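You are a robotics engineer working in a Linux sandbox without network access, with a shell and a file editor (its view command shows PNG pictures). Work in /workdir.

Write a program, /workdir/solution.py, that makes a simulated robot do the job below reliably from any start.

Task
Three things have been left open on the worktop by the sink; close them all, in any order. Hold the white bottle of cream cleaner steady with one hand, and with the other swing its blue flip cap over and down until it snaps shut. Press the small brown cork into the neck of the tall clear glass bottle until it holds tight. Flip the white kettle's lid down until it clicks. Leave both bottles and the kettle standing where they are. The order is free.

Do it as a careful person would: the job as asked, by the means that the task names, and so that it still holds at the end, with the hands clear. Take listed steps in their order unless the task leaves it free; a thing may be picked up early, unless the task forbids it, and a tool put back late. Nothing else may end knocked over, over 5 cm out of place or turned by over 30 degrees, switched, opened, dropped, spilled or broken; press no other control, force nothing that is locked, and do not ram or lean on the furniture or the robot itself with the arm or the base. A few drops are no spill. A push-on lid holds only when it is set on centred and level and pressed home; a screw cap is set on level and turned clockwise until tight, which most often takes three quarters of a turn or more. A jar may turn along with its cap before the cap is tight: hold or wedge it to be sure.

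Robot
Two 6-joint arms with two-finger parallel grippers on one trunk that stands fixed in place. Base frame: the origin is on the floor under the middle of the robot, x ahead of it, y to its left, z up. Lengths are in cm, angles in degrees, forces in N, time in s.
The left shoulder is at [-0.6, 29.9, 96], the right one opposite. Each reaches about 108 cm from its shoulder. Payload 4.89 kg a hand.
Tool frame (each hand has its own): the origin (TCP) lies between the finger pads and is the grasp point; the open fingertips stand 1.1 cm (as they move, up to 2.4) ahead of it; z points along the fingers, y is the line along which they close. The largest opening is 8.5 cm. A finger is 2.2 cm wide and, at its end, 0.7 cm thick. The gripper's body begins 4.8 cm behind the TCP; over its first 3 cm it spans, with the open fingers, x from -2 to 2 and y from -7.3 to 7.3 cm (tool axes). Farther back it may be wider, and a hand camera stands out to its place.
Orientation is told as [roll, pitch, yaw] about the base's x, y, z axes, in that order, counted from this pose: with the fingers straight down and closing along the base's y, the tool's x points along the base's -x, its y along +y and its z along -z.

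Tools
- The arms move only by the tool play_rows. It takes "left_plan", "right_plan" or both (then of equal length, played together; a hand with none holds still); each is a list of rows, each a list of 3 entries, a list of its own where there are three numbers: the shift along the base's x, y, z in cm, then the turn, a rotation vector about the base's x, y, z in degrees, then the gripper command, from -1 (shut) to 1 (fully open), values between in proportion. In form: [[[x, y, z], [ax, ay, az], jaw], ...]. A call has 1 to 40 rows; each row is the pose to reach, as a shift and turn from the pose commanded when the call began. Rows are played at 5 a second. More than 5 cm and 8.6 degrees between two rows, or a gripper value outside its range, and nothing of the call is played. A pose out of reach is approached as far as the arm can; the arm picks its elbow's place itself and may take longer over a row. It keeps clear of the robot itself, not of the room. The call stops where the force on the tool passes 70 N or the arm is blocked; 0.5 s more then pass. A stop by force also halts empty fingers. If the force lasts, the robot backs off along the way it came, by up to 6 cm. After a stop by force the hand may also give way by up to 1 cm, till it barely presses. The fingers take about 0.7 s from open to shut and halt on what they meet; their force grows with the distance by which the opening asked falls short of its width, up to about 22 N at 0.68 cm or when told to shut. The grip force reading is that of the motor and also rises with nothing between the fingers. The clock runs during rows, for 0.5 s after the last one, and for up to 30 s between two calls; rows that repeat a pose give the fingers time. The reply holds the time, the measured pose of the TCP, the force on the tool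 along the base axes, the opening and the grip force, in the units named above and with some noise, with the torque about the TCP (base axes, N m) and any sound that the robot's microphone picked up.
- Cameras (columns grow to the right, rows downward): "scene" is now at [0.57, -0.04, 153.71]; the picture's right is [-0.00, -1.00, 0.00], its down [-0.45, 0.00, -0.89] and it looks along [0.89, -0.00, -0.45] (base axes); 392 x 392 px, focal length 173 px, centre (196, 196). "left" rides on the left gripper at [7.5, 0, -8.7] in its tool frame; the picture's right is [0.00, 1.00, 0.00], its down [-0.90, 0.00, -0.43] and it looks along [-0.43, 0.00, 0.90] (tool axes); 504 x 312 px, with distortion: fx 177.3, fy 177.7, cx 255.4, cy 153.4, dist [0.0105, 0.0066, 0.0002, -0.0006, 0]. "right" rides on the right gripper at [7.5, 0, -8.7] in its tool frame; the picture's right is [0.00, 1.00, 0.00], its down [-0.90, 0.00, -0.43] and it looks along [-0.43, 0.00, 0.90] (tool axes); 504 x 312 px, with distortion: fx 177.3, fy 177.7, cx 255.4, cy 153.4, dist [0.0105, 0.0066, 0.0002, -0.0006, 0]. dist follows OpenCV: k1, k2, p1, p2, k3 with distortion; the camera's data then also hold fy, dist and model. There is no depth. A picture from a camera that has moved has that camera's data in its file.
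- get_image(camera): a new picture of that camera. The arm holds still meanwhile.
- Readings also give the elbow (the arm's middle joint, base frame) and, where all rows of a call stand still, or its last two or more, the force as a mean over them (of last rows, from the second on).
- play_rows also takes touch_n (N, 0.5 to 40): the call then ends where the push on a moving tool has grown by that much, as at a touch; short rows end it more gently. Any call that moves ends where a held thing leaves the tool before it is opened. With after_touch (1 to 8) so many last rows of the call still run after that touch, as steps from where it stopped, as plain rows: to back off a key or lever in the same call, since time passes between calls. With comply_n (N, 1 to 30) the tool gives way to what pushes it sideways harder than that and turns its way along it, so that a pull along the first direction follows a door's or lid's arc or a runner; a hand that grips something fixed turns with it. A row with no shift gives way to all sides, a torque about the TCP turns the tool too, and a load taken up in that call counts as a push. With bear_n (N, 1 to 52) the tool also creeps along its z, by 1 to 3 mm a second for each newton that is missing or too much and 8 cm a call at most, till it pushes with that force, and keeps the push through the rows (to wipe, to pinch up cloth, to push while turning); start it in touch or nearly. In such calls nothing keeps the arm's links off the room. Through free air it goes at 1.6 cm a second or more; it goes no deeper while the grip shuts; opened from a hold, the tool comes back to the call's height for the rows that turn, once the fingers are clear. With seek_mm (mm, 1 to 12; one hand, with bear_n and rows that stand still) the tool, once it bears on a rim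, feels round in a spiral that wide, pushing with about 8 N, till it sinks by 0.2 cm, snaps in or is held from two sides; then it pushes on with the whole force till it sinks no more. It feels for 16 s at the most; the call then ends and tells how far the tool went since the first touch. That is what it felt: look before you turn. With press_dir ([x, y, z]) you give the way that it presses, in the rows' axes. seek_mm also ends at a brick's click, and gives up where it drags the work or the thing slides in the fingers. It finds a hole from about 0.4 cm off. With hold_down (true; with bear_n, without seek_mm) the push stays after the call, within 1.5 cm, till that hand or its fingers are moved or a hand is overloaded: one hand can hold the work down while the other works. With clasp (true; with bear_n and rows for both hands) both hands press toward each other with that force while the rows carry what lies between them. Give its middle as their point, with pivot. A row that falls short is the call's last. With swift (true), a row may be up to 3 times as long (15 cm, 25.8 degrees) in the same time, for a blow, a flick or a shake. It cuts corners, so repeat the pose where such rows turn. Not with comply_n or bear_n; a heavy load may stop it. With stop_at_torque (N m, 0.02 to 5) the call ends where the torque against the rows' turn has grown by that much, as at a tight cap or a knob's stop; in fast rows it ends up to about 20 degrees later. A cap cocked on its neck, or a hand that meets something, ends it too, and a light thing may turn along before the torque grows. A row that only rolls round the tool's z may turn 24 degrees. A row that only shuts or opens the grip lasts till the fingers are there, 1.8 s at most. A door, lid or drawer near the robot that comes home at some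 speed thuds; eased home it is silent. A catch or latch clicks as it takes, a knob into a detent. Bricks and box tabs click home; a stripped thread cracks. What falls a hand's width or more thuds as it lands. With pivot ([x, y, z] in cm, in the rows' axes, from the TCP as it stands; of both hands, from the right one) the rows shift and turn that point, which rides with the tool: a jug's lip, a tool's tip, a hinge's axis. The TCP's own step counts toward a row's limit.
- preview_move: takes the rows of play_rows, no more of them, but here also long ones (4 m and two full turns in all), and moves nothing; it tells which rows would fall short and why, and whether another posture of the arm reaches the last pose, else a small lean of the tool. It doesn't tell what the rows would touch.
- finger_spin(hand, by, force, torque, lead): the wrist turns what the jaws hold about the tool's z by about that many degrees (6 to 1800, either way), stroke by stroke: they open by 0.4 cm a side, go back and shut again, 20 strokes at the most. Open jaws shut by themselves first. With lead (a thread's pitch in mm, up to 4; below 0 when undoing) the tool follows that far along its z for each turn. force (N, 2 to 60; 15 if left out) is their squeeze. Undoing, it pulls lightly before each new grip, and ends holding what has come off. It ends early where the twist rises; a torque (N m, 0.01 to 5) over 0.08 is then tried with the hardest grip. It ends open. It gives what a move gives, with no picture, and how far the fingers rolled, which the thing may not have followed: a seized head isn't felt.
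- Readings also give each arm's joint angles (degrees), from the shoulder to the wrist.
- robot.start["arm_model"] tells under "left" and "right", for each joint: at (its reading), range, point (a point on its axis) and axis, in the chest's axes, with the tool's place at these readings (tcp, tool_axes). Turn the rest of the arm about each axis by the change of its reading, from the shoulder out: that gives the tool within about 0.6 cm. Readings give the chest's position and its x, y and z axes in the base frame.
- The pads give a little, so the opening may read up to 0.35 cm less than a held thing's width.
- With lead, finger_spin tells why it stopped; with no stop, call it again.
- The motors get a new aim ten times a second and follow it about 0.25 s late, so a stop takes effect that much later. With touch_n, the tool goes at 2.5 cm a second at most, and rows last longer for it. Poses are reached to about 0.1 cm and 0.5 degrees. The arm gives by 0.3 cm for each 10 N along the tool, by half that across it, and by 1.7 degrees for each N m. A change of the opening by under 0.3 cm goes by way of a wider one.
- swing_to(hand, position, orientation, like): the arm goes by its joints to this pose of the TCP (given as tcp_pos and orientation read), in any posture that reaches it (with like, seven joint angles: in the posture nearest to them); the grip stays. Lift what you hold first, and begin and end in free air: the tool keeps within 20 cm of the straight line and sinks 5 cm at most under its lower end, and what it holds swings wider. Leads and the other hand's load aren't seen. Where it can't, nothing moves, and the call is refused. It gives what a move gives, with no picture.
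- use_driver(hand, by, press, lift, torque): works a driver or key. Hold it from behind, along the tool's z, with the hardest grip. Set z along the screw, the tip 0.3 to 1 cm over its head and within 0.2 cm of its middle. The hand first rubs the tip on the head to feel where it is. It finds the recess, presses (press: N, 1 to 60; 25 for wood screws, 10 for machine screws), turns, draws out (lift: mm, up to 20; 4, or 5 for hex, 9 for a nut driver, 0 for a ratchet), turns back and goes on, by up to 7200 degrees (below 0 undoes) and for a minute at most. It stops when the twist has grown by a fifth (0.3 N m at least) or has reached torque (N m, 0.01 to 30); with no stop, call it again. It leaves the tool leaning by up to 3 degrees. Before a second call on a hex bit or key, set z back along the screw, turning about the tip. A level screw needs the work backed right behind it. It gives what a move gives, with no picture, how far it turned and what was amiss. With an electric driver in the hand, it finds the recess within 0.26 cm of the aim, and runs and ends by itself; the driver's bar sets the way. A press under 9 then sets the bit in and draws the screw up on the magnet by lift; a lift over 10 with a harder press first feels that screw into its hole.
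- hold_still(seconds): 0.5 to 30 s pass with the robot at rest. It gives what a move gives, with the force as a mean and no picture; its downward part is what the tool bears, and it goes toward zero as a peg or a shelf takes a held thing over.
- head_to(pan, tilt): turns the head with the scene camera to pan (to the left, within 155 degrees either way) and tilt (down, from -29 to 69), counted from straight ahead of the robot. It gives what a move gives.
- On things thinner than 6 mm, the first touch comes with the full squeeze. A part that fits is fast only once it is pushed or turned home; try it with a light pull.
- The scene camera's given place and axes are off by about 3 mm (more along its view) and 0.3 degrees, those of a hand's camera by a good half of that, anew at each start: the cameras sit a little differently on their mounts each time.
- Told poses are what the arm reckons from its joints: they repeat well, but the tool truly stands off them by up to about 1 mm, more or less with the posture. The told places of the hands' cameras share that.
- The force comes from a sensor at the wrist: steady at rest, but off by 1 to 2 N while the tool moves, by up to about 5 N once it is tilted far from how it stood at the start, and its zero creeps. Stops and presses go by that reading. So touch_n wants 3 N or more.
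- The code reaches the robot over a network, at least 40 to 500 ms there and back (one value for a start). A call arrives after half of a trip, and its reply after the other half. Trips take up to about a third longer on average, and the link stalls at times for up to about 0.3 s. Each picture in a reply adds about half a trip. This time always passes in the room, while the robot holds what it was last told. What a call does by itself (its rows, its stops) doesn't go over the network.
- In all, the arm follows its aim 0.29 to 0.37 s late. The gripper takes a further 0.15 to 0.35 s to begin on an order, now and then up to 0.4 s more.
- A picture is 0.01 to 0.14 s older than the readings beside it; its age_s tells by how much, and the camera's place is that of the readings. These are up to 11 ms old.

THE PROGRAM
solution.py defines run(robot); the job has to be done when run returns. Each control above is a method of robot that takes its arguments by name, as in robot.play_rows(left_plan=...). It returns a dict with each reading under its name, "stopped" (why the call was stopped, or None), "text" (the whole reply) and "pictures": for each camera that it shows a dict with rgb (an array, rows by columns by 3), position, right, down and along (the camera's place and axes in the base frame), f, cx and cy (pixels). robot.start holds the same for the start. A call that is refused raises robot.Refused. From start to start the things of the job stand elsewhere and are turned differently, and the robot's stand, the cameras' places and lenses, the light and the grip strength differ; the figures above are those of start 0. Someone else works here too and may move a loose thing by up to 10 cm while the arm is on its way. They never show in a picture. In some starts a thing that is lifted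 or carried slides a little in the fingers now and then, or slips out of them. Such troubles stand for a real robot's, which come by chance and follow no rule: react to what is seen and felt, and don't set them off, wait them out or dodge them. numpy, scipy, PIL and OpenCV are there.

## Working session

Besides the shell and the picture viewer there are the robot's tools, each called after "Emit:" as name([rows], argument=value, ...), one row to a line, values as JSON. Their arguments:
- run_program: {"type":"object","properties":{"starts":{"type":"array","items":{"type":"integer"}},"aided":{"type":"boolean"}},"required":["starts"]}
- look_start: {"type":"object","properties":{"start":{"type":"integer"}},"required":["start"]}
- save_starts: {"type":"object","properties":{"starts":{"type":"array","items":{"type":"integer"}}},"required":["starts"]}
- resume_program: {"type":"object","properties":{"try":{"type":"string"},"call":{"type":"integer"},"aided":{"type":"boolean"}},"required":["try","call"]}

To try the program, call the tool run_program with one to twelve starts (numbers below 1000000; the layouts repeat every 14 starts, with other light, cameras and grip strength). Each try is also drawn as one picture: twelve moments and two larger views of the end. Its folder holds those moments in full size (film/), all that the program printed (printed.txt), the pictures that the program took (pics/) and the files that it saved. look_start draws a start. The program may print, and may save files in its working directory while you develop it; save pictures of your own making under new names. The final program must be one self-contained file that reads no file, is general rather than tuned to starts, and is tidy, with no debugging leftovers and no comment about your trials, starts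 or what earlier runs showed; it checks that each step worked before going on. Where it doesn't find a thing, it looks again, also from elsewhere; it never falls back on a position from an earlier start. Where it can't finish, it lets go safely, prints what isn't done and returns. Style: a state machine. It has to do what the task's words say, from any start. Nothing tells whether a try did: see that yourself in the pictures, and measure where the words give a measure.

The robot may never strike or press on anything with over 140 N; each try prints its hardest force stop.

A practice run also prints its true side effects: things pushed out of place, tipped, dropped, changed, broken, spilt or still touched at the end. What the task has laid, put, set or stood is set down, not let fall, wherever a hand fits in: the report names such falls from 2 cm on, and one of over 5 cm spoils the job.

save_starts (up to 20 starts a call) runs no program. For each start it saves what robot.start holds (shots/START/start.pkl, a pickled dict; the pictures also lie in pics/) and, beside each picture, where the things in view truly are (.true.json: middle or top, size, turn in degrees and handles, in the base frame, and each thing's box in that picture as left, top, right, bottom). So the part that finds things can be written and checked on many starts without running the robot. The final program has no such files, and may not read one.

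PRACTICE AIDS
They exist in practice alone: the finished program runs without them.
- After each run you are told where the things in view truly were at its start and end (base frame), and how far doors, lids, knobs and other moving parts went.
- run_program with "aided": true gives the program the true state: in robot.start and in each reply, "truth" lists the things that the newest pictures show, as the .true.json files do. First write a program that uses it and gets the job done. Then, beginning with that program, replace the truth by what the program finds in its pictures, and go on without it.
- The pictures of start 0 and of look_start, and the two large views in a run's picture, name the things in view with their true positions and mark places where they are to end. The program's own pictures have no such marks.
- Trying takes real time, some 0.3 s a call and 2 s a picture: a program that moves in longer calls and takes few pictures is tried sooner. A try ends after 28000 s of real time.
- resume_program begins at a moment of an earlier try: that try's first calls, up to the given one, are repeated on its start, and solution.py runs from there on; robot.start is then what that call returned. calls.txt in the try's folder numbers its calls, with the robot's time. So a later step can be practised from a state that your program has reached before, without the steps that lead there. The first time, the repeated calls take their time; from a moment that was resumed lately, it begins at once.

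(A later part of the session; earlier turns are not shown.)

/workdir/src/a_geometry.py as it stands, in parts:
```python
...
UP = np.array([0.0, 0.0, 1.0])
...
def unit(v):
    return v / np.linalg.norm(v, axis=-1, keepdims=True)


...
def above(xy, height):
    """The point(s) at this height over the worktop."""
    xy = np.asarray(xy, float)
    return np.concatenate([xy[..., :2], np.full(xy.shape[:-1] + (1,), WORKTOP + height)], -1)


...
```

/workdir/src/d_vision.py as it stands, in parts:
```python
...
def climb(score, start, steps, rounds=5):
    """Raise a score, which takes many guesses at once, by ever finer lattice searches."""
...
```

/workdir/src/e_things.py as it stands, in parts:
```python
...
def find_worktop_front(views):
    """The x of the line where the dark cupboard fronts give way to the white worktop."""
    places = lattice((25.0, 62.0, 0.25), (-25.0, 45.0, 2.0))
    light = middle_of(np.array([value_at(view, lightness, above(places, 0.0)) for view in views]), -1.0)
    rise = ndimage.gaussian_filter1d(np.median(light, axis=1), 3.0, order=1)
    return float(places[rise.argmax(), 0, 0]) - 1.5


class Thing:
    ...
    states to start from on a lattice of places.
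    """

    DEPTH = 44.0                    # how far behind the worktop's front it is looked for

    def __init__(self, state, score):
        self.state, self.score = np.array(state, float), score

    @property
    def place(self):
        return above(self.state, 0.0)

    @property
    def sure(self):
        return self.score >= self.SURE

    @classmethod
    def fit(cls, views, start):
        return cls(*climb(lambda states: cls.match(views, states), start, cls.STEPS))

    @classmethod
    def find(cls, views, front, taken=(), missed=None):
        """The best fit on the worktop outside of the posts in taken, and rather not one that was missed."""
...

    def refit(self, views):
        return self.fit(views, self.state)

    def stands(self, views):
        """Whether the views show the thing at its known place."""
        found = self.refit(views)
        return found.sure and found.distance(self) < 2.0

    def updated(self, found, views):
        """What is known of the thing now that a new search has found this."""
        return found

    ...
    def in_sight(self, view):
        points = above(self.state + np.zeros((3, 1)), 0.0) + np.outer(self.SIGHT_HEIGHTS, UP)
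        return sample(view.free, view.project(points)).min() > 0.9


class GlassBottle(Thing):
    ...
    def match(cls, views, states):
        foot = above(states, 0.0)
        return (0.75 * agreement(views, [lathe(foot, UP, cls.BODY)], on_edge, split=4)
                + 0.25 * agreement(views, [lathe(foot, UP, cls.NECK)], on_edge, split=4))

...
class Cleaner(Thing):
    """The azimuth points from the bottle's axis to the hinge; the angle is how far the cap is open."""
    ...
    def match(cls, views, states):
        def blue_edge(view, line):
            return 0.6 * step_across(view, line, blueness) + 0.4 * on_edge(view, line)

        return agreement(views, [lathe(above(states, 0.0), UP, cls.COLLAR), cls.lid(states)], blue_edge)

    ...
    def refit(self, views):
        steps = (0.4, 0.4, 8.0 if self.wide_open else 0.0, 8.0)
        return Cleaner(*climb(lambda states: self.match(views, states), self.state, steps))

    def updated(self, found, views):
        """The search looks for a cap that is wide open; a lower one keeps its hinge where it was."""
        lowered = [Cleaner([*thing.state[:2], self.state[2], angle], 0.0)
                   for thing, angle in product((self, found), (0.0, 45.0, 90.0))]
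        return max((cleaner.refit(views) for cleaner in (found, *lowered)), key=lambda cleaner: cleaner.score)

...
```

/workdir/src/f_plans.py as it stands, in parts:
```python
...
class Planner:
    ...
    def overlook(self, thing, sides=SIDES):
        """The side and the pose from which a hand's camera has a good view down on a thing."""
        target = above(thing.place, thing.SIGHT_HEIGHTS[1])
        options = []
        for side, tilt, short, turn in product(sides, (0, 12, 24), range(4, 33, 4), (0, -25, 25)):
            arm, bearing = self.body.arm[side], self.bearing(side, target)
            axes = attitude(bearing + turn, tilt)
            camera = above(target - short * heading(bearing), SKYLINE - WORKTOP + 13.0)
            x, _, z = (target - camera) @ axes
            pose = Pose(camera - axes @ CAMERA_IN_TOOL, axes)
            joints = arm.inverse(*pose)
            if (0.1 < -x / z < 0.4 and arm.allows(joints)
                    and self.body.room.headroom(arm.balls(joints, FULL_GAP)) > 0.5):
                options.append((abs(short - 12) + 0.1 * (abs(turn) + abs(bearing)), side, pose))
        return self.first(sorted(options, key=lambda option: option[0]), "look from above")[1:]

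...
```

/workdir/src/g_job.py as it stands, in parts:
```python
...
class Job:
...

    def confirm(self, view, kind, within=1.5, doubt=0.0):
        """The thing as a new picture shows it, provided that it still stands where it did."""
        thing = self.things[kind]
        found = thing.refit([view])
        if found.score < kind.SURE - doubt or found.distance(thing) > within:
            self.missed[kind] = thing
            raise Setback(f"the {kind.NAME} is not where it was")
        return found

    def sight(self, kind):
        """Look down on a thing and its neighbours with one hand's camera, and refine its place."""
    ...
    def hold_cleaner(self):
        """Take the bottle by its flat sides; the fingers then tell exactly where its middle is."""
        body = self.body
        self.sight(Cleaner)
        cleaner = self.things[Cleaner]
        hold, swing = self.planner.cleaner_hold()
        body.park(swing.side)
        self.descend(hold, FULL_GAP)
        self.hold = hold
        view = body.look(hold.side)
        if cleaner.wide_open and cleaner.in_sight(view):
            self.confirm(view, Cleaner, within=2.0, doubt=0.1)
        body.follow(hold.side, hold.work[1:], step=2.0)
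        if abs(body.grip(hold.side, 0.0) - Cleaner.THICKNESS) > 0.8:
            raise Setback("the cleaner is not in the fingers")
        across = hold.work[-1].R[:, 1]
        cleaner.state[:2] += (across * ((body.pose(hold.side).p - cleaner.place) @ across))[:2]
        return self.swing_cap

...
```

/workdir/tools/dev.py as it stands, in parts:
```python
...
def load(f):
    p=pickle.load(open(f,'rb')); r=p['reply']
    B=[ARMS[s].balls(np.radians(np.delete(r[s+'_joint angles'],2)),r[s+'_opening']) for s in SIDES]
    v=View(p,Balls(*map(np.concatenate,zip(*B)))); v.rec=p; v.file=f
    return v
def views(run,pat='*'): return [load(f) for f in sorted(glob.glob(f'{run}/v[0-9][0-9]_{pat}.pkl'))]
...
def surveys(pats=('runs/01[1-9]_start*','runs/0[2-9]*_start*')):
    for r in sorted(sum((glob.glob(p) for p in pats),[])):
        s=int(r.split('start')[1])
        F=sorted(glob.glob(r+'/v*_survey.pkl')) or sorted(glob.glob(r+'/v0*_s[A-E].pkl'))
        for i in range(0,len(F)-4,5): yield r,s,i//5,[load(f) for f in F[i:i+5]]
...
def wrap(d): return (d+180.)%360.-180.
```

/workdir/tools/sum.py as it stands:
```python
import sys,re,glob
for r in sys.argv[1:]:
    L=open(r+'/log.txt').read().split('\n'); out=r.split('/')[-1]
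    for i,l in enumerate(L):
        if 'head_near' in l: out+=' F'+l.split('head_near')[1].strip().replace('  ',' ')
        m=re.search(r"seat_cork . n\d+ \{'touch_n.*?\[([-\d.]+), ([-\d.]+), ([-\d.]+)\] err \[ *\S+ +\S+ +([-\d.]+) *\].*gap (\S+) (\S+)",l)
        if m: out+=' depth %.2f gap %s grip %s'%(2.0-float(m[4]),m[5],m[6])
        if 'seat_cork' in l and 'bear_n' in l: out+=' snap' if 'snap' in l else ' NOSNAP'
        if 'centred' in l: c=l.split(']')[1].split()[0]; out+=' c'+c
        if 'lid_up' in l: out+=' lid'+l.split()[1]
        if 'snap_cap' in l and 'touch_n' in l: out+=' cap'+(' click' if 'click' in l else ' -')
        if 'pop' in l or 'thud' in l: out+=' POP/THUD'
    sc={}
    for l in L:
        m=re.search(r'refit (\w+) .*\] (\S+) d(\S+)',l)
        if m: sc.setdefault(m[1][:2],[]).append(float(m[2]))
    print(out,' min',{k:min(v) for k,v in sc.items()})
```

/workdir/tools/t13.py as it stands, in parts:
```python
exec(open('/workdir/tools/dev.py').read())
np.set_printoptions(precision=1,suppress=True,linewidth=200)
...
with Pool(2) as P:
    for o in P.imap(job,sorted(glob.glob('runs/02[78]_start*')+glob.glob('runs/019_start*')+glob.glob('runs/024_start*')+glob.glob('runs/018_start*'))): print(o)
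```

Emit:
run_program(starts=[126,127,128,129,130,131,132,133,134,135,136,137])

```text
start 126: the program ran to its end; ended at 145 s after 67 calls; force stops 0; side effects: none; picture: runs/032_start126/film.png
truly, at the start (base frame, cm): cream cleaner middle [60.2, -13.5, 100.3], turned -58.0 degrees; cream cleaner flip lid middle [63.5, -11.4, 111.4], turned to 150.0 degrees (shut 0.0, open 150.0); tall glass bottle middle [59.3, 45.8, 107.5], turned -180.0 degrees; kettle lid middle [63.8, -38.7, 121.4], turned to 81.9 degrees (shut 0.0, open 82.0)
truly, at the end (base frame, cm): cream cleaner middle [60.3, -13.5, 100.3], turned -58.0 degrees; cream cleaner flip lid middle [60.3, -13.5, 111.0], turned to -0.0 degrees (shut 0.0, open 150.0); tall glass bottle middle [59.4, 45.9, 107.5], turned -180.0 degrees; kettle lid middle [67.5, -34.0, 114.3], turned to -0.0 degrees (shut 0.0, open 82.0); tall bottle's cork middle [59.4, 45.9, 125.4], turned -80.0 degrees
truly, parts that move: cream cleaner flip lid turns from 0 (shut) to 150 (open) degrees: 150 at the start, -0 to 150 on the way, -0 at the end; kettle lid turns from 0 (shut) to 82 (open) degrees: 81.9 at the start, -0 to 81.9 on the way, -0 at the end; kettle switch turns from 0 (shut) to 14 (open) degrees: -0 at the start, -0 to -0 on the way, -0 at the end; toaster lever slides from 0 (shut) to 58 (open) mm: -0 at the start, -0 to -0 on the way, -0 at the end; browning dial turns from 0 (shut) to 270 (open) degrees: 0 at the start, 0 to 0 on the way, 0 at the end; toaster cancel button slides from 0 (shut) to 4 (open) mm: -0 at the start, -0 to -0 on the way, -0 at the end

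start 127: the program ran to its end; ended at 174 s after 90 calls; force stops 0; side effects: none; picture: runs/032_start127/film.png
truly, at the start (base frame, cm): cream cleaner middle [53.6, 23.5, 100.3], turned -30.0 degrees; cream cleaner flip lid middle [55.6, 26.9, 111.4], turned to 150.0 degrees (shut 0.0, open 150.0); tall glass bottle middle [68.9, 13.6, 107.5], turned -83.0 degrees; kettle lid middle [63.8, -38.7, 121.4], turned to 81.9 degrees (shut 0.0, open 82.0)
truly, at the end (base frame, cm): cream cleaner middle [53.6, 23.4, 100.3], turned -30.0 degrees; cream cleaner flip lid middle [53.6, 23.4, 111.0], turned to -0.0 degrees (shut 0.0, open 150.0); tall glass bottle middle [68.7, 13.6, 107.5], turned -83.0 degrees; kettle lid middle [67.5, -34.0, 114.3], turned to -0.0 degrees (shut 0.0, open 82.0)
truly, parts that move: cream cleaner flip lid turns from 0 (shut) to 150 (open) degrees: 150 at the start, -0 to 150 on the way, -0 at the end; kettle lid turns from 0 (shut) to 82 (open) degrees: 81.9 at the start, -0 to 81.9 on the way, -0 at the end; kettle switch turns from 0 (shut) to 14 (open) degrees: -0 at the start, -0 to -0 on the way, -0 at the end; toaster lever slides from 0 (shut) to 58 (open) mm: -0 at the start, -0 to -0 on the way, -0 at the end; browning dial turns from 0 (shut) to 270 (open) degrees: 0 at the start, 0 to 0 on the way, 0 at the end; toaster cancel button slides from 0 (shut) to 4 (open) mm: -0 at the start, -0 to -0 on the way, -0 at the end
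Setback in hold_cleaner: the cream cleaner is not where it was

start 128: the program ran to its end; ended at 153 s after 64 calls; force stops 0; side effects: none; picture: runs/032_start128/film.png
truly, at the start (base frame, cm): cream cleaner middle [64.0, -10.0, 100.3], turned -42.0 degrees; cream cleaner flip lid middle [66.6, -7.1, 111.4], turned to 150.0 degrees (shut 0.0, open 150.0); tall glass bottle middle [61.2, 23.1, 107.5], turned 52.0 degrees; kettle lid middle [68.8, -43.7, 121.4], turned to 81.9 degrees (shut 0.0, open 82.0)
truly, at the end (base frame, cm): cream cleaner middle [63.9, -10.2, 100.3], turned -43.0 degrees; cream cleaner flip lid middle [63.9, -10.2, 111.0], turned to -0.0 degrees (shut 0.0, open 150.0); tall glass bottle middle [61.5, 23.1, 107.5], turned 51.0 degrees; kettle lid middle [72.5, -39.0, 114.3], turned to -0.0 degrees (shut 0.0, open 82.0); tall bottle's cork middle [61.5, 23.1, 125.4], turned -97.0 degrees
truly, parts that move: cream cleaner flip lid turns from 0 (shut) to 150 (open) degrees: 150 at the start, -0 to 150 on the way, -0 at the end; kettle lid turns from 0 (shut) to 82 (open) degrees: 81.9 at the start, -0 to 81.9 on the way, -0 at the end; kettle switch turns from 0 (shut) to 14 (open) degrees: -0 at the start, -0 to -0 on the way, -0 at the end; toaster lever slides from 0 (shut) to 58 (open) mm: -0 at the start, -0 to -0 on the way, -0 at the end; toaster cancel button slides from 0 (shut) to 4 (open) mm: -0 at the start, -0 to -0 on the way, -0 at the end; browning dial turns from 0 (shut) to 270 (open) degrees: 0 at the start, 0 to 0 on the way, 0 at the end

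start 129: the program ran to its end; ended at 148 s after 72 calls; force stops 0; side effects: none; picture: runs/032_start129/film.png
truly, at the start (base frame, cm): cream cleaner middle [53.3, 2.2, 100.3], turned -93.0 degrees; cream cleaner flip lid middle [57.2, 2.0, 111.4], turned to 150.0 degrees (shut 0.0, open 150.0); tall glass bottle middle [69.3, 40.0, 107.5], turned -100.0 degrees; kettle lid middle [63.8, -38.7, 121.4], turned to 81.9 degrees (shut 0.0, open 82.0)
truly, at the end (base frame, cm): cream cleaner middle [53.3, 2.2, 100.3], turned -93.0 degrees; cream cleaner flip lid middle [53.2, 2.2, 111.0], turned to -0.0 degrees (shut 0.0, open 150.0); tall glass bottle middle [69.3, 40.0, 107.5], turned -100.0 degrees; kettle lid middle [67.5, -34.0, 114.3], turned to -0.0 degrees (shut 0.0, open 82.0); tall bottle's cork middle [69.3, 40.0, 125.4], turned -87.0 degrees
truly, parts that move: cream cleaner flip lid turns from 0 (shut) to 150 (open) degrees: 150 at the start, -0 to 150 on the way, -0 at the end; kettle lid turns from 0 (shut) to 82 (open) degrees: 81.9 at the start, -0 to 81.9 on the way, -0 at the end; kettle switch turns from 0 (shut) to 14 (open) degrees: -0 at the start, -0 to -0 on the way, -0 at the end; toaster lever slides from 0 (shut) to 58 (open) mm: -0 at the start, -0 to -0 on the way, -0 at the end; browning dial turns from 0 (shut) to 270 (open) degrees: 0 at the start, 0 to 0 on the way, 0 at the end; toaster cancel button slides from 0 (shut) to 4 (open) mm: -0 at the start, -0 to -0 on the way, -0 at the end

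start 130: the program ran to its end; ended at 131 s after 68 calls; force stops 0; side effects: none; picture: runs/032_start130/film.png
truly, at the start (base frame, cm): cream cleaner middle [49.1, -6.8, 100.3], turned 71.0 degrees; cream cleaner flip lid middle [45.4, -5.5, 111.4], turned to 150.0 degrees (shut 0.0, open 150.0); tall glass bottle middle [63.4, 30.2, 107.5], turned 2.0 degrees; kettle lid middle [63.8, -38.7, 121.4], turned to 81.9 degrees (shut 0.0, open 82.0)
truly, at the end (base frame, cm): cream cleaner middle [49.0, -6.8, 100.3], turned 71.0 degrees; cream cleaner flip lid middle [49.1, -6.8, 111.0], turned to -0.0 degrees (shut 0.0, open 150.0); tall glass bottle middle [63.5, 30.4, 107.5], turned 2.0 degrees; kettle lid middle [67.5, -34.0, 114.3], turned to -0.0 degrees (shut 0.0, open 82.0); tall bottle's cork middle [63.5, 30.4, 125.4], turned -93.0 degrees
truly, parts that move: cream cleaner flip lid turns from 0 (shut) to 150 (open) degrees: 150 at the start, -0 to 150 on the way, -0 at the end; kettle lid turns from 0 (shut) to 82 (open) degrees: 81.9 at the start, -0 to 81.9 on the way, -0 at the end; kettle switch turns from 0 (shut) to 14 (open) degrees: -0 at the start, -0 to -0 on the way, -0 at the end; toaster lever slides from 0 (shut) to 58 (open) mm: -0 at the start, -0 to -0 on the way, -0 at the end; browning dial turns from 0 (shut) to 270 (open) degrees: 0 at the start, 0 to 0 on the way, 0 at the end; toaster cancel button slides from 0 (shut) to 4 (open) mm: -0 at the start, -0 to -0 on the way, -0 at the end

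start 131: the program ran to its end; ended at 150 s after 66 calls; force stops 0; side effects: none; picture: runs/032_start131/film.png
truly, at the start (base frame, cm): cream cleaner middle [52.9, 23.0, 100.3], turned 85.0 degrees; cream cleaner flip lid middle [49.0, 23.3, 111.4], turned to 150.0 degrees (shut 0.0, open 150.0); tall glass bottle middle [69.5, 42.8, 107.5], turned -140.0 degrees; kettle lid middle [68.8, -33.7, 121.4], turned to 81.9 degrees (shut 0.0, open 82.0)
truly, at the end (base frame, cm): cream cleaner middle [52.8, 23.0, 100.3], turned 86.0 degrees; cream cleaner flip lid middle [52.8, 23.0, 111.0], turned to -0.0 degrees (shut 0.0, open 150.0); tall glass bottle middle [69.5, 43.3, 107.5], turned -139.0 degrees; kettle lid middle [72.5, -29.0, 114.3], turned to -0.0 degrees (shut 0.0, open 82.0); tall bottle's cork middle [69.5, 43.3, 125.4], turned -86.0 degrees
truly, parts that move: cream cleaner flip lid turns from 0 (shut) to 150 (open) degrees: 150 at the start, -0 to 150 on the way, -0 at the end; kettle lid turns from 0 (shut) to 82 (open) degrees: 81.9 at the start, -0 to 81.9 on the way, -0 at the end; kettle switch turns from 0 (shut) to 14 (open) degrees: -0 at the start, -0 to -0 on the way, -0 at the end; toaster lever slides from 0 (shut) to 58 (open) mm: -0 at the start, -0 to -0 on the way, -0 at the end; browning dial turns from 0 (shut) to 270 (open) degrees: 0 at the start, 0 to 0 on the way, 0 at the end; toaster cancel button slides from 0 (shut) to 4 (open) mm: -0 at the start, -0 to -0 on the way, -0 at the end

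start 132: the program ran to its end; ended at 185 s after 69 calls; force stops 0; side effects: none; picture: runs/032_start132/film.png
truly, at the start (base frame, cm): cream cleaner middle [50.7, 4.0, 100.3], turned -116.0 degrees; cream cleaner flip lid middle [54.2, 2.2, 111.4], turned to 150.0 degrees (shut 0.0, open 150.0); tall glass bottle middle [61.4, -0.8, 107.5], turned 105.0 degrees; kettle lid middle [63.8, -43.7, 121.4], turned to 81.9 degrees (shut 0.0, open 82.0)
truly, at the end (base frame, cm): cream cleaner middle [50.7, 4.0, 100.3], turned -116.0 degrees; cream cleaner flip lid middle [50.7, 4.0, 111.0], turned to -0.0 degrees (shut 0.0, open 150.0); tall glass bottle middle [61.6, -0.7, 107.5], turned 105.0 degrees; kettle lid middle [67.5, -39.0, 114.3], turned to -0.0 degrees (shut 0.0, open 82.0)
truly, parts that move: cream cleaner flip lid turns from 0 (shut) to 150 (open) degrees: 150 at the start, -0 to 150 on the way, -0 at the end; kettle lid turns from 0 (shut) to 82 (open) degrees: 81.9 at the start, -0 to 81.9 on the way, -0 at the end; kettle switch turns from 0 (shut) to 14 (open) degrees: -0 at the start, -0 to -0 on the way, -0 at the end; toaster lever slides from 0 (shut) to 58 (open) mm: -0 at the start, -0 to -0 on the way, -0 at the end; browning dial turns from 0 (shut) to 270 (open) degrees: 0 at the start, 0 to 0 on the way, 0 at the end; toaster cancel button slides from 0 (shut) to 4 (open) mm: -0 at the start, -0 to -0 on the way, -0 at the end

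start 133: the program ran to its end; ended at 152 s after 68 calls; force stops 0; side effects: none; picture: runs/032_start133/film.png
truly, at the start (base frame, cm): cream cleaner middle [60.5, 23.7, 100.3], turned -47.0 degrees; cream cleaner flip lid middle [63.4, 26.4, 111.4], turned to 150.0 degrees (shut 0.0, open 150.0); tall glass bottle middle [69.4, 12.6, 107.5], turned -116.0 degrees; kettle lid middle [63.8, -38.7, 121.4], turned to 81.9 degrees (shut 0.0, open 82.0)
truly, at the end (base frame, cm): cream cleaner middle [60.5, 23.6, 100.3], turned -48.0 degrees; cream cleaner flip lid middle [60.4, 23.6, 111.0], turned to -0.0 degrees (shut 0.0, open 150.0); tall glass bottle middle [69.5, 12.7, 107.5], turned -116.0 degrees; kettle lid middle [67.5, -34.0, 114.3], turned to -0.0 degrees (shut 0.0, open 82.0)
truly, parts that move: cream cleaner flip lid turns from 0 (shut) to 150 (open) degrees: 150 at the start, -0 to 150 on the way, -0 at the end; kettle lid turns from 0 (shut) to 82 (open) degrees: 81.9 at the start, -0 to 81.9 on the way, -0 at the end; kettle switch turns from 0 (shut) to 14 (open) degrees: -0 at the start, -0 to -0 on the way, -0 at the end; toaster lever slides from 0 (shut) to 58 (open) mm: -0 at the start, -0 to -0 on the way, -0 at the end; browning dial turns from 0 (shut) to 270 (open) degrees: 0 at the start, 0 to 0 on the way, 0 at the end; toaster cancel button slides from 0 (shut) to 4 (open) mm: -0 at the start, -0 to -0 on the way, -0 at the end

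start 134: the program ran to its end; ended at 150 s after 67 calls; force stops 0; side effects: none; picture: runs/032_start134/film.png
truly, at the start (base frame, cm): cream cleaner middle [48.3, -12.7, 100.3], turned -89.0 degrees; cream cleaner flip lid middle [52.2, -12.6, 111.4], turned to 150.0 degrees (shut 0.0, open 150.0); tall glass bottle middle [70.1, 17.7, 107.5], turned -118.0 degrees; kettle lid middle [63.8, -38.7, 121.4], turned to 81.9 degrees (shut 0.0, open 82.0)
truly, at the end (base frame, cm): cream cleaner middle [48.3, -12.7, 100.3], turned -89.0 degrees; cream cleaner flip lid middle [48.3, -12.7, 111.0], turned to -0.0 degrees (shut 0.0, open 150.0); tall glass bottle middle [69.9, 17.5, 107.5], turned -119.0 degrees; kettle lid middle [67.5, -34.0, 114.3], turned to -0.0 degrees (shut 0.0, open 82.0)
truly, parts that move: cream cleaner flip lid turns from 0 (shut) to 150 (open) degrees: 150 at the start, -0 to 150 on the way, -0 at the end; kettle lid turns from 0 (shut) to 82 (open) degrees: 81.9 at the start, -0 to 81.9 on the way, -0 at the end; kettle switch turns from 0 (shut) to 14 (open) degrees: -0 at the start, -0 to -0 on the way, -0 at the end; toaster lever slides from 0 (shut) to 58 (open) mm: -0 at the start, -0 to -0 on the way, -0 at the end; browning dial turns from 0 (shut) to 270 (open) degrees: 0 at the start, 0 to 0 on the way, 0 at the end; toaster cancel button slides from 0 (shut) to 4 (open) mm: -0 at the start, -0 to -0 on the way, -0 at the end

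start 135: the program ran to its end; ended at 144 s after 68 calls; force stops 0; side effects: none; picture: runs/032_start135/film.png
truly, at the start (base frame, cm): cream cleaner middle [72.3, -10.6, 100.3], turned -159.0 degrees; cream cleaner flip lid middle [73.7, -14.3, 111.4], turned to 150.0 degrees (shut 0.0, open 150.0); tall glass bottle middle [72.1, 39.0, 107.5], turned -43.0 degrees; kettle lid middle [68.8, -33.7, 121.4], turned to 81.9 degrees (shut 0.0, open 82.0)
truly, at the end (base frame, cm): cream cleaner middle [72.3, -10.6, 100.3], turned -159.0 degrees; cream cleaner flip lid middle [72.3, -10.6, 111.0], turned to -0.0 degrees (shut 0.0, open 150.0); tall glass bottle middle [72.6, 39.3, 107.5], turned -42.0 degrees; kettle lid middle [72.5, -29.0, 114.3], turned to -0.0 degrees (shut 0.0, open 82.0); tall bottle's cork middle [72.6, 39.3, 125.4], turned -87.0 degrees
truly, parts that move: cream cleaner flip lid turns from 0 (shut) to 150 (open) degrees: 150 at the start, -0 to 150 on the way, -0 at the end; kettle lid turns from 0 (shut) to 82 (open) degrees: 81.9 at the start, -0 to 81.9 on the way, -0 at the end; kettle switch turns from 0 (shut) to 14 (open) degrees: -0 at the start, -0 to -0 on the way, -0 at the end; toaster lever slides from 0 (shut) to 58 (open) mm: -0 at the start, -0 to -0 on the way, -0 at the end; browning dial turns from 0 (shut) to 270 (open) degrees: 0 at the start, 0 to 0 on the way, 0 at the end; toaster cancel button slides from 0 (shut) to 4 (open) mm: -0 at the start, -0 to -0 on the way, -0 at the end

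start 136: the program ran to its end; ended at 137 s after 67 calls; force stops 0; side effects: none; picture: runs/032_start136/film.png
truly, at the start (base frame, cm): cream cleaner middle [59.1, -13.3, 100.3], turned 169.0 degrees; cream cleaner flip lid middle [58.3, -17.2, 111.4], turned to 150.0 degrees (shut 0.0, open 150.0); tall glass bottle middle [66.2, 17.4, 107.5], turned 173.0 degrees; kettle lid middle [58.8, -43.7, 121.4], turned to 81.9 degrees (shut 0.0, open 82.0)
truly, at the end (base frame, cm): cream cleaner middle [59.1, -13.4, 100.3], turned 169.0 degrees; cream cleaner flip lid middle [59.1, -13.4, 111.0], turned to -0.0 degrees (shut 0.0, open 150.0); tall glass bottle middle [66.2, 17.4, 107.5], turned 173.0 degrees; kettle lid middle [62.5, -39.0, 114.3], turned to -0.0 degrees (shut 0.0, open 82.0)
truly, parts that move: cream cleaner flip lid turns from 0 (shut) to 150 (open) degrees: 150 at the start, -0 to 150 on the way, -0 at the end; kettle lid turns from 0 (shut) to 82 (open) degrees: 81.9 at the start, -0 to 81.9 on the way, -0 at the end; kettle switch turns from 0 (shut) to 14 (open) degrees: -0 at the start, -0 to -0 on the way, -0 at the end; toaster lever slides from 0 (shut) to 58 (open) mm: -0 at the start, -0 to -0 on the way, -0 at the end; browning dial turns from 0 (shut) to 270 (open) degrees: 0 at the start, 0 to 0 on the way, 0 at the end; toaster cancel button slides from 0 (shut) to 4 (open) mm: -0 at the start, -0 to -0 on the way, -0 at the end

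start 137: the program ran to its end; ended at 150 s after 64 calls; force stops 0; side effects: none; picture: runs/032_start137/film.png
truly, at the start (base frame, cm): cream cleaner middle [67.7, -1.4, 100.3], turned -174.0 degrees; cream cleaner flip lid middle [68.1, -5.3, 111.4], turned to 150.0 degrees (shut 0.0, open 150.0); tall glass bottle middle [49.5, 9.4, 107.5], turned 169.0 degrees; kettle lid middle [63.8, -38.7, 121.4], turned to 81.9 degrees (shut 0.0, open 82.0)
truly, at the end (base frame, cm): cream cleaner middle [67.7, -1.6, 100.3], turned -175.0 degrees; cream cleaner flip lid middle [67.7, -1.6, 111.0], turned to -0.0 degrees (shut 0.0, open 150.0); tall glass bottle middle [49.5, 9.4, 107.5], turned 169.0 degrees; kettle lid middle [67.5, -34.0, 114.3], turned to -0.0 degrees (shut 0.0, open 82.0)
truly, parts that move: cream cleaner flip lid turns from 0 (shut) to 150 (open) degrees: 150 at the start, -0 to 150 on the way, -0 at the end; kettle lid turns from 0 (shut) to 82 (open) degrees: 81.9 at the start, -0 to 81.9 on the way, -0 at the end; kettle switch turns from 0 (shut) to 14 (open) degrees: -0 at the start, -0 to -0 on the way, -0 at the end; toaster lever slides from 0 (shut) to 58 (open) mm: -0 at the start, -0 to -0 on the way, -0 at the end; browning dial turns from 0 (shut) to 270 (open) degrees: 0 at the start, 0 to 0 on the way, 0 at the end; toaster cancel button slides from 0 (shut) to 4 (open) mm: -0 at the start, -0 to -0 on the way, -0 at the end
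```

```bash
cd /workdir; python tools/sum.py runs/032_start*; grep -nE "refit Cleaner|hold_cleaner" runs/032_start127/log.txt | cut -c1-170 | head -30
```

```text
032_start126 lid0.00 cap click c7.69 c8.28 F[-0.06 0.1  0. ] depth 1.18 gap 2.27 grip 25.0 snap  min {'Ke': 0.5, 'Cl': 0.5, 'Co': 0.82, 'Gl': 0.69}
032_start127 lid-0.03 lid0.21 cap click c7.30 c8.18 F[0.06 0.05 0. ] depth 1.22 gap 2.27 grip 37.9 snap  min {'Ke': 0.37, 'Cl': 0.42, 'Gl': 0.65, 'Co': 0.84}
032_start128 lid0.14 cap click c9.00 F[ 0.09 -0.02 0. ] depth 1.18 gap 2.29 grip 34.8 snap  min {'Ke': 0.51, 'Cl': 0.54, 'Co': 0.85, 'Gl': 0.76}
032_start129 lid-0.03 cap click c6.35 c7.17 F[-0.11 0.18 0. ] depth 1.02 gap 2.28 grip 35.7 snap  min {'Ke': 0.49, 'Cl': 0.53, 'Co': 0.77, 'Gl': 0.63}
032_start130 lid0.09 cap click c7.51 c7.73 F[-0.03 0.01 0. ] depth 1.19 gap 2.28 grip 36.9 snap  min {'Ke': 0.49, 'Cl': 0.5, 'Co': 0.82, 'Gl': 0.65}
032_start131 lid0.03 cap click c7.76 F[-0.02 -0.03 0. ] depth 1.25 gap 2.28 grip 39.9 snap  min {'Ke': 0.45, 'Cl': 0.43, 'Gl': 0.72, 'Co': 0.8}
032_start132 lid0.20 cap click c9.43 F[-0.03 -0.02 0. ] depth 1.23 gap 2.28 grip 30.0 snap  min {'Ke': 0.49, 'Cl': 0.39, 'Gl': 0.48, 'Co': 0.85}
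032_start133 lid-0.08 cap click c3.56 c3.54 F[0.  0.07 0. ] depth 1.21 gap 2.28 grip 35.4 snap  min {'Ke': 0.47, 'Cl': 0.51, 'Gl': 0.56, 'Co': 0.83}
032_start134 lid-0.00 cap click c7.84 F[-0.11 -0.01 0. ] depth 1.25 gap 2.29 grip 26.2 snap  min {'Ke': 0.44, 'Cl': 0.49, 'Co': 0.85, 'Gl': 0.76}
032_start135 lid-0.13 cap click c6.68 c6.61 F[0.05 0.06 0. ] depth 1.23 gap 2.29 grip 38.1 snap  min {'Ke': 0.46, 'Cl': 0.63, 'Co': 0.81, 'Gl': 0.66}
032_start136 lid0.03 cap click c4.69 c5.14 F[-0.08 -0.15 0. ] depth 1.19 gap 2.28 grip 33.8 snap  min {'Ke': 0.49, 'Cl': 0.52, 'Co': 0.81, 'Gl': 0.65}
032_start137 lid-0.05 cap click c4.63 F[0.05 0.03 0. ] depth 0.95 gap 2.27 grip 37.4 snap  min {'Ke': 0.46, 'Cl': 0.51, 'Co': 0.82, 'Gl': 0.64}
25:  41.2 hold_cleaner r n10  [33.98, -51.94, 140.46] err [-0.02  0.06 -0.04] F [0.6 0.4 0. ] gap 0.0 30.5  
26:  43.8 hold_cleaner l n9  [49.25, 24.99, 132.76] err [ 0.04 -0.05 -0.04] F [-0.8 -0.1  0. ] gap 8.51 0.0  
27:look v08 left hold_cleaner
28:   refit Cleaner [ 53.27  23.38  54.5  177.  ] 0.83 d0.13
32:  47.2 hold_cleaner l n7  [46.05, 28.49, 131.17] err [-0.02 -0.03  0.01] F [-1.9  2.2 -1.2] gap 8.51 0.0  
33:  49.9 hold_cleaner l n10  [45.99, 28.49, 109.5] err [-0.08 -0.03  0.03] F [-2.   2.1 -0.9] gap 8.51 0.1  
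34:look v09 left hold_cleaner
35:   refit Cleaner [ 51.17  24.65  58.5  154.5 ] 0.57 d2.46
52:   refit Cleaner [ 53.33  23.45  60.5  143.  ] 0.62 d0.05
53:   refit Cleaner [53.2  23.35 54.5   0.  ] 0.44 d0.08
54:   refit Cleaner [ 53.27  23.52  54.5  103.5 ] 0.51 d0.15
55:   refit Cleaner [ 53.25  23.5   54.5  147.5 ] 0.59 d0.13
56:   refit Cleaner [53.2  23.35 54.5   0.  ] 0.44 d0.13
57:   refit Cleaner [ 53.28  23.52  54.5  103.5 ] 0.51 d0.13
58:   refit Cleaner [ 53.25  23.5   54.5  147.5 ] 0.59 d0.12
60:  80.4 hold_cleaner l n9  [49.1, 25.04, 132.84] err [-0.04 -0.05  0.04] F [-0.1 -0.3  0. ] gap 8.51 0.0  
61:look v15 left hold_cleaner
62:   refit Cleaner [ 53.3  23.3  60.  146.5] 0.82 d0.15
66:  84.2 hold_cleaner l n7  [45.62, 27.74, 131.14] err [-0.01  0.01 -0.02] F [-1.8  1.4 -1. ] gap 8.51 0.0  
67:  86.9 hold_cleaner l n10  [45.6, 27.68, 109.52] err [-0.03 -0.05  0.05] F [-1.8  1.6 -0.4] gap 8.51 0.1  
68:look v16 left hold_cleaner
69:   refit Cleaner [ 52.2  24.   64.5 154.5] 0.42 d1.30
70:  88.9 hold_cleaner l n5  [51.0, 24.55, 103.03] err [-0.05 -0.05  0.03] F [-2.5  2.3 -0.5] gap 8.51 0.0  
71:  91.2 hold_cleaner l n3  [51.03, 24.59, 103.02] err [-0.02 -0.01  0.02] F [-2.03  2.93 -0.65] gap 4.48 36.8  
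89:   refit Cleaner [53.24 23.38 60.    0.  ] 0.83 d0.11
```

View /workdir/runs/032_start127/film.png

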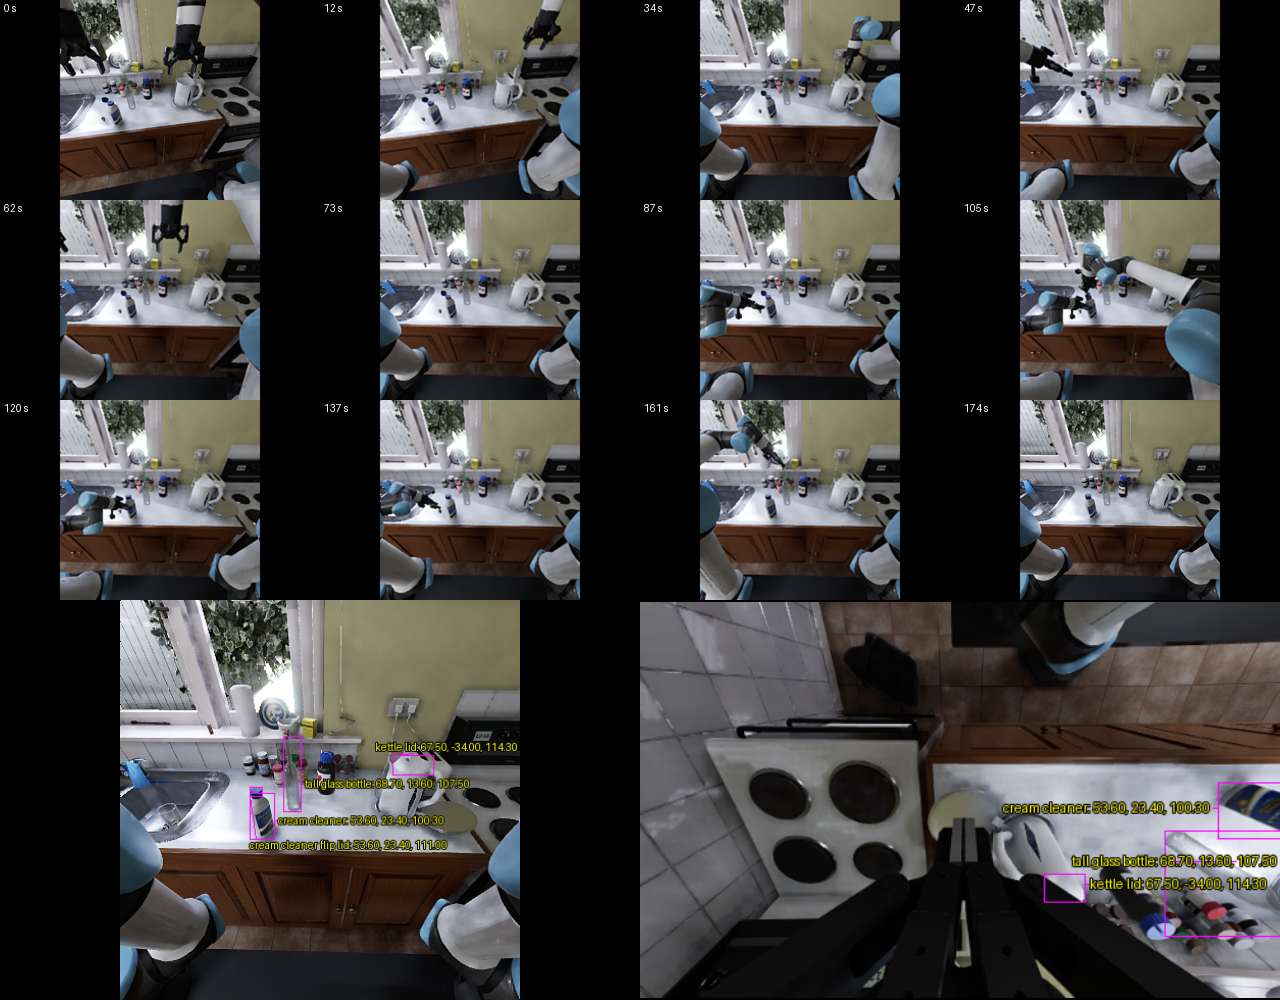

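```bash
cd /workdir && cat > tools/t14.py <<'EOF'
exec(open('/workdir/tools/dev.py').read())
np.set_printoptions(precision=1,suppress=True,linewidth=200)
from multiprocessing import Pool
TR={0:(60.2,-13.5,-58),1:(53.6,23.5,-30),2:(64,-10,-42),3:(53.3,2.2,-93),4:(49.1,-6.8,71),5:(52.9,23,85),6:(50.7,4,-116),7:(60.5,23.7,-47),8:(48.3,-12.7,-89),9:(72.3,-10.6,-159),10:(59.1,-13.3,169),11:(67.7,-1.4,-174)}
def job(r):
    s=int(r.split('start')[1])%14
    if s not in TR: return None
    T=np.array([*TR[s][:2],TR[s][2]+90,150.])
    V=[load(f) for f in sorted(glob.glob(r+'/v*_survey.pkl'))[:5]]; H=views(r,'hold_cleaner')[:2]
    if len(H)<2: return None
    c=Cleaner.find(V,find_worktop_front(V)+2)
    def err(x): return [np.hypot(*(x.state-T)[:2]),wrap(x.state[2]-T[2]),x.score]
    def fit(v,st,steps): return Cleaner(*climb(lambda S:Cleaner.match([v],S),st,steps))
    a=fit(H[0],c.state,(.4,.4,8,8)); b=fit(H[0],c.state,(.4,.4,8,0))
    out=err(c)+err(a)+err(b)
    d=unit((b.place-H[1].origin)*[1,1,0]); n=np.cross(UP,d)
    for st,steps in ((a.state,(.4,.4,8,8)),(b.state,(.4,.4,8,0)),(b.state,(.4,.4,0,0))):
        h=fit(H[1],st,steps); e=h.place-above(st,0); out+=[e@d,e@n,h.score] if b.in_sight(H[1]) and H[1].origin[2]<128 else [np.nan]*3
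    return r,np.array(out)
with Pool(2) as P: R=[x for x in P.map(job,sorted(glob.glob('runs/019_start*')+glob.glob('runs/024_start*')+glob.glob('runs/032_start*')+glob.glob('runs/018_start*')+glob.glob('runs/029_start*'))) if x]
for r,o in R: print(r[5:],' | '.join('%5.1f %5.1f %.2f'%tuple(x) for x in o.reshape(-1,3)))
A=np.array([o for r,o in R]); np.set_printoptions(precision=2)
print('rms',np.sqrt(np.nanmean(A**2,0)).reshape(-1,3)); print('max',np.nanmax(np.abs(A),0).reshape(-1,3)); print('min',np.nanmin(A,0).reshape(-1,3)[:,2])
EOF
time python tools/t14.py
```

```text
018_start100   0.2   0.0 0.66 |   0.3  -2.0 0.82 |   0.3  -2.0 0.82 |  -0.3   0.3 0.53 |  -0.2   0.3 0.53 |  -0.2   0.3 0.52
018_start101   0.1  -1.0 0.63 |   0.3   0.5 0.91 |   0.3  -0.5 0.91 |  -0.6  -0.0 0.45 |  -0.5  -0.0 0.45 |  -0.5  -0.0 0.45
018_start102   0.3   0.0 0.60 |   0.2   0.0 0.80 |   0.2   0.5 0.80 |  -1.2  -0.1 0.49 |  -0.5  -0.1 0.29 |  -0.9  -0.1 0.36
018_start103   0.3   0.5 0.56 |   0.4   0.0 0.77 |   0.3   0.0 0.77 |  -0.2   0.1 0.52 |  -0.2   0.0 0.45 |   0.1   0.1 0.42
019_start104   0.3  -0.5 0.66 |   0.2   0.5 0.77 |   0.2   0.0 0.76 |   nan   nan nan |   nan   nan nan |   nan   nan nan
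019_start105   0.2  -0.5 0.63 |   0.2  -0.5 0.81 |   0.2  -0.5 0.81 |  -0.7  -0.0 0.52 |  -0.7  -0.1 0.51 |  -0.6  -0.0 0.50
019_start106   0.1  -1.0 0.66 |   0.1   0.0 0.79 |   0.1   0.5 0.79 |  -0.3  -0.1 0.50 |  -0.3  -0.1 0.50 |  -0.3  -0.1 0.49
019_start107   0.3   0.0 0.57 |   0.1   0.5 0.80 |   0.1   1.0 0.80 |   0.7  -0.0 0.67 |   0.5  -0.0 0.66 |   0.7  -0.0 0.65
019_start108   0.1   0.5 0.60 |   0.3   0.5 0.65 |   0.2   0.0 0.65 |  -0.2  -0.1 0.53 |  -0.2  -0.1 0.52 |  -0.1  -0.1 0.51
019_start109   0.2  -2.0 0.51 |   0.2  -1.0 0.67 |   0.2  -0.5 0.66 |  -0.7  -0.0 0.49 |  -0.7   0.0 0.47 |  -0.6   0.0 0.46
019_start112   0.4   0.0 0.66 |   0.2  -1.0 0.92 |   0.2  -1.0 0.91 |  -0.9  -0.1 0.54 |  -0.9  -0.1 0.53 |  -0.9  -0.2 0.53
019_start113   0.2  -0.5 0.59 |   0.2   0.0 0.85 |   0.2   0.0 0.85 |  -0.1  -0.0 0.71 |  -0.1   0.0 0.68 |  -0.5   0.0 0.65
024_start114   0.3   1.0 0.65 |   0.4  -1.5 0.74 |   0.4  -2.0 0.74 |   0.3   0.1 0.55 |   0.3   0.2 0.54 |   0.3   0.1 0.54
024_start115   0.2   0.0 0.60 |   0.2   1.0 0.88 |   0.2  -1.0 0.87 |  -0.8  -0.2 0.50 |  -0.8  -0.2 0.49 |  -0.8  -0.2 0.49
024_start116   0.2   0.5 0.58 |   0.3   0.0 0.80 |   0.3   0.5 0.80 |   0.0  -0.2 0.48 |   0.1  -0.3 0.40 |   0.2  -0.2 0.39
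024_start117   0.3   0.5 0.46 |   0.2  -0.5 0.84 |   0.2   0.5 0.84 |  -0.3  -0.5 0.42 |  -0.4  -0.5 0.40 |  -0.3  -0.5 0.39
024_start118   0.2   0.0 0.76 |   0.2   0.0 0.75 |   0.2   0.0 0.74 |  -0.0   0.2 0.48 |  -0.0   0.2 0.48 |   0.1   0.2 0.47
024_start119   0.3  -0.5 0.60 |   0.3  -1.0 0.82 |   0.3  -1.0 0.82 |   0.1   0.1 0.51 |   0.2   0.1 0.50 |   0.3   0.1 0.49
024_start120   0.1  -0.5 0.70 |   0.1  -0.5 0.78 |   0.1   1.0 0.77 |  -0.3  -0.2 0.58 |  -0.3  -0.2 0.58 |  -0.2  -0.2 0.56
024_start121   0.5   0.0 0.56 |   0.2   0.0 0.80 |   0.2   0.5 0.79 |  -0.6   0.2 0.68 |  -0.7   0.3 0.59 |  -0.5   0.2 0.55
024_start122   0.2   0.0 0.63 |   0.2  -1.0 0.73 |   0.2  -1.0 0.73 |   0.4   0.1 0.53 |   0.4   0.1 0.51 |   0.5   0.1 0.50
024_start123   0.5   1.0 0.44 |   0.0   1.0 0.55 |   0.0   0.5 0.54 |  -0.5   0.1 0.48 |  -0.5   0.2 0.46 |  -0.6   0.2 0.46
029_start11   0.4   0.5 0.59 |   0.3   0.5 0.78 |   0.3   0.0 0.78 |  -0.3   0.1 0.51 |  -0.3   0.1 0.50 |  -0.2   0.1 0.50
029_start2   0.3   2.0 0.54 |   0.4  -1.5 0.72 |   0.4  -1.5 0.71 |  -0.2   0.1 0.54 |  -0.2   0.2 0.54 |  -0.2   0.2 0.53
029_start5   0.2   1.0 0.65 |   0.3   1.0 0.82 |   0.3   1.0 0.82 |  -0.0  -0.0 0.42 |  -0.0  -0.1 0.41 |   0.0  -0.1 0.40
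032_start126   0.1  -0.5 0.70 |   0.1  -1.0 0.89 |   0.1  -1.0 0.89 |  -0.7  -0.3 0.50 |  -0.6  -0.3 0.50 |  -0.7  -0.4 0.50
032_start127   0.2  -1.0 0.61 |   0.3  -5.5 0.83 |   0.4  -1.0 0.83 |  -2.5  -0.2 0.57 |  -2.4   0.1 0.50 |  -2.6   0.1 0.48
032_start128   0.2   0.0 0.69 |   0.2  -2.0 0.89 |   0.3  -1.5 0.89 |  -0.6   0.0 0.54 |  -0.6   0.0 0.54 |  -0.7   0.0 0.53
032_start129   0.4  -0.5 0.70 |   0.3   0.0 0.90 |   0.3  -1.0 0.90 |  -0.1  -0.7 0.53 |   0.0  -0.7 0.46 |   0.1  -0.7 0.44
032_start130   0.2   1.0 0.62 |   0.2   1.5 0.77 |   0.2   0.5 0.77 |   0.6   0.0 0.50 |   0.6   0.0 0.38 |   0.6   0.0 0.37
032_start131   0.0   0.0 0.66 |   0.1   0.5 0.84 |   0.1   0.5 0.84 |  -0.3  -0.3 0.43 |  -0.3  -0.3 0.40 |  -0.2  -0.3 0.40
032_start132   0.2  -1.5 0.68 |   0.1   0.0 0.78 |   0.1  -0.5 0.77 |  -0.5   0.2 0.39 |  -0.5   0.2 0.39 |  -0.4   0.2 0.37
032_start133   0.2  -1.0 0.61 |   0.2  -0.5 0.79 |   0.2  -1.0 0.79 |  -0.9  -0.1 0.51 |  -0.8  -0.1 0.49 |  -0.8  -0.1 0.49
032_start134   0.3   0.0 0.64 |   0.2   0.5 0.77 |   0.2   1.0 0.77 |  -0.7   0.0 0.49 |  -0.7   0.0 0.49 |  -0.6   0.0 0.47
032_start135   0.1  -1.0 0.57 |   0.2  -0.5 0.82 |   0.1   0.5 0.82 |  -1.2  -0.1 0.63 |  -1.2  -0.1 0.60 |  -1.0  -0.1 0.58
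032_start136   0.2   0.0 0.63 |   0.3   1.0 0.64 |   0.3   0.5 0.64 |  -0.5   0.4 0.52 |  -0.5   0.5 0.51 |  -0.5   0.5 0.50
032_start137   0.2  -1.0 0.60 |   0.4   0.0 0.75 |   0.4  -0.5 0.75 |  -0.5   0.2 0.51 |  -0.6   0.2 0.49 |  -0.5   0.2 0.49
rms [[0.26 0.79 0.62]
 [0.25 1.24 0.79]
 [0.25 0.87 0.79]
 [0.68 0.21 0.52]
 [0.65 0.22 0.5 ]
 [0.67 0.22 0.49]]
max [[0.48 2.   0.76]
 [0.43 5.5  0.92]
 [0.45 2.   0.91]
 [2.45 0.68 0.71]
 [2.36 0.65 0.68]
 [2.58 0.67 0.65]]
min [0.44 0.55 0.54 0.39 0.29 0.36]
real	0m18.776s
user	0m34.114s
sys	0m1.602s
```

```bash
cd /workdir && python - <<'EOF'
p='src/e_things.py'; s=open(p).read()
old=s[s.index("    def refit(self, views):\n        steps = (0.4, 0.4, 8.0 if"):s.index('    def updated(self, found, views):\n        """The search looks')]
new='''    def refit(self, views):
        """From above the angle hardly shows, so the fit leans toward the one that is known."""
        def score(states):
            return self.match(views, states) - 0.001 * np.abs(states[..., 3] - self.state[3])

        return Cleaner(*climb(score, self.state, (0.4, 0.4, 8.0 if self.wide_open else 0.0, 8.0)))

'''
s=s.replace(old,new)
open(p,'w').write(s)
p='src/g_job.py'; s=open(p).read()
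old=s[s.index("    def confirm(self, view, kind"):s.index("            self.missed[kind] = thing")]
new='''    def confirm(self, view, kind, within=1.5, doubt=0.0):
        """The thing as a new picture shows it, provided that it still stands where it did.

        A shift along the line of sight counts less, since one picture tells it poorly.
        """
        thing = self.things[kind]
        found = thing.refit([view])
        shift, sight = found.place - thing.place, unit(thing.middle_seen - view.origin)
        if found.score < kind.SURE - doubt or np.linalg.norm(shift - 0.6 * (shift @ sight) * sight) > within:
'''
s=s.replace(old,new)
s=s.replace("self.confirm(view, Cleaner, within=2.0, doubt=0.1)","self.confirm(view, Cleaner, doubt=0.1)")
open(p,'w').write(s)
p='src/e_things.py'; s=open(p).read()
s=s.replace('''    @property
    def sure(self):''','''    @property
    def middle_seen(self):
        """The middle of that part of it which is matched to the pictures."""
        return above(self.state, self.SIGHT_HEIGHTS[1])

    @property
    def sure(self):''')
open(p,'w').write(s)
p='src/f_plans.py'; s=open(p).read()
s=s.replace("        target = above(thing.place, thing.SIGHT_HEIGHTS[1])\n","        target = thing.middle_seen\n")
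open(p,'w').write(s)
EOF
cat > tools/t15.py <<'EOF'
exec(open('/workdir/tools/t14.py').read().split('def job')[0])
def job(r):
    s=int(r.split('start')[1])%14
    V=[load(f) for f in sorted(glob.glob(r+'/v*_survey.pkl'))[:5]]; H=views(r,'hold_cleaner')[:2]
    if len(H)<2 or s not in TR: return None
    c=Cleaner.find(V,find_worktop_front(V)+2); a=c.refit(H[:1]); h=a.refit(H[1:])
    if not(a.in_sight(H[1]) and H[1].origin[2]<128): return None
    sh=h.place-a.place; g=unit(a.middle_seen-H[1].origin)
    return wrap(a.state[2]-TR[s][2]-90),a.state[3]-150,a.score,h.score,np.linalg.norm(sh-0.6*(sh@g)*g)
with Pool(2) as P: R=np.array([x for x in P.map(job,sorted(glob.glob('runs/019_start*')+glob.glob('runs/024_start*')+glob.glob('runs/032_start*')+glob.glob('runs/018_start*')+glob.glob('runs/029_start*'))) if x])
np.set_printoptions(precision=2); print(R.min(0),R.max(0),np.sort(R[:,3])[:5],np.sort(R[:,4])[-5:])
EOF
python tools/t15.py; python tools/t13.py | grep upd | awk '{print $(NF-2),$(NF-1),$NF}' | tr '\n' ';'
```

```text
[-2.   -3.    0.54  0.39  0.09] [1.   4.5  0.91 0.71 0.98] [0.39 0.41 0.42 0.42 0.45] [0.53 0.54 0.64 0.71 0.98]
0. ] 0.66;0. ] 0.63;0. ] 0.65;0. ] 0.69;0. ] 0.66;161. 2.5] 0.73;161. 3.5] 0.66;3. ] 0.71;0. ] 0.67;0. ] 0.66;0. ] 0.69;150. ] 0.69;0. ] 0.67;0. ] 0.67;0. ] 0.67;151. ] 0.53;150. ] 0.56;0. ] 0.57;150. ] 0.66;150. ] 0.66;150. ] 0.64;0. ] 0.67;0. ] 0.64;0. ] 0.62;0. ] 0.58;0. ] 0.58;0. ] 0.58;0. ] 0.70;0. ] 0.67;0. ] 0.71;
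```

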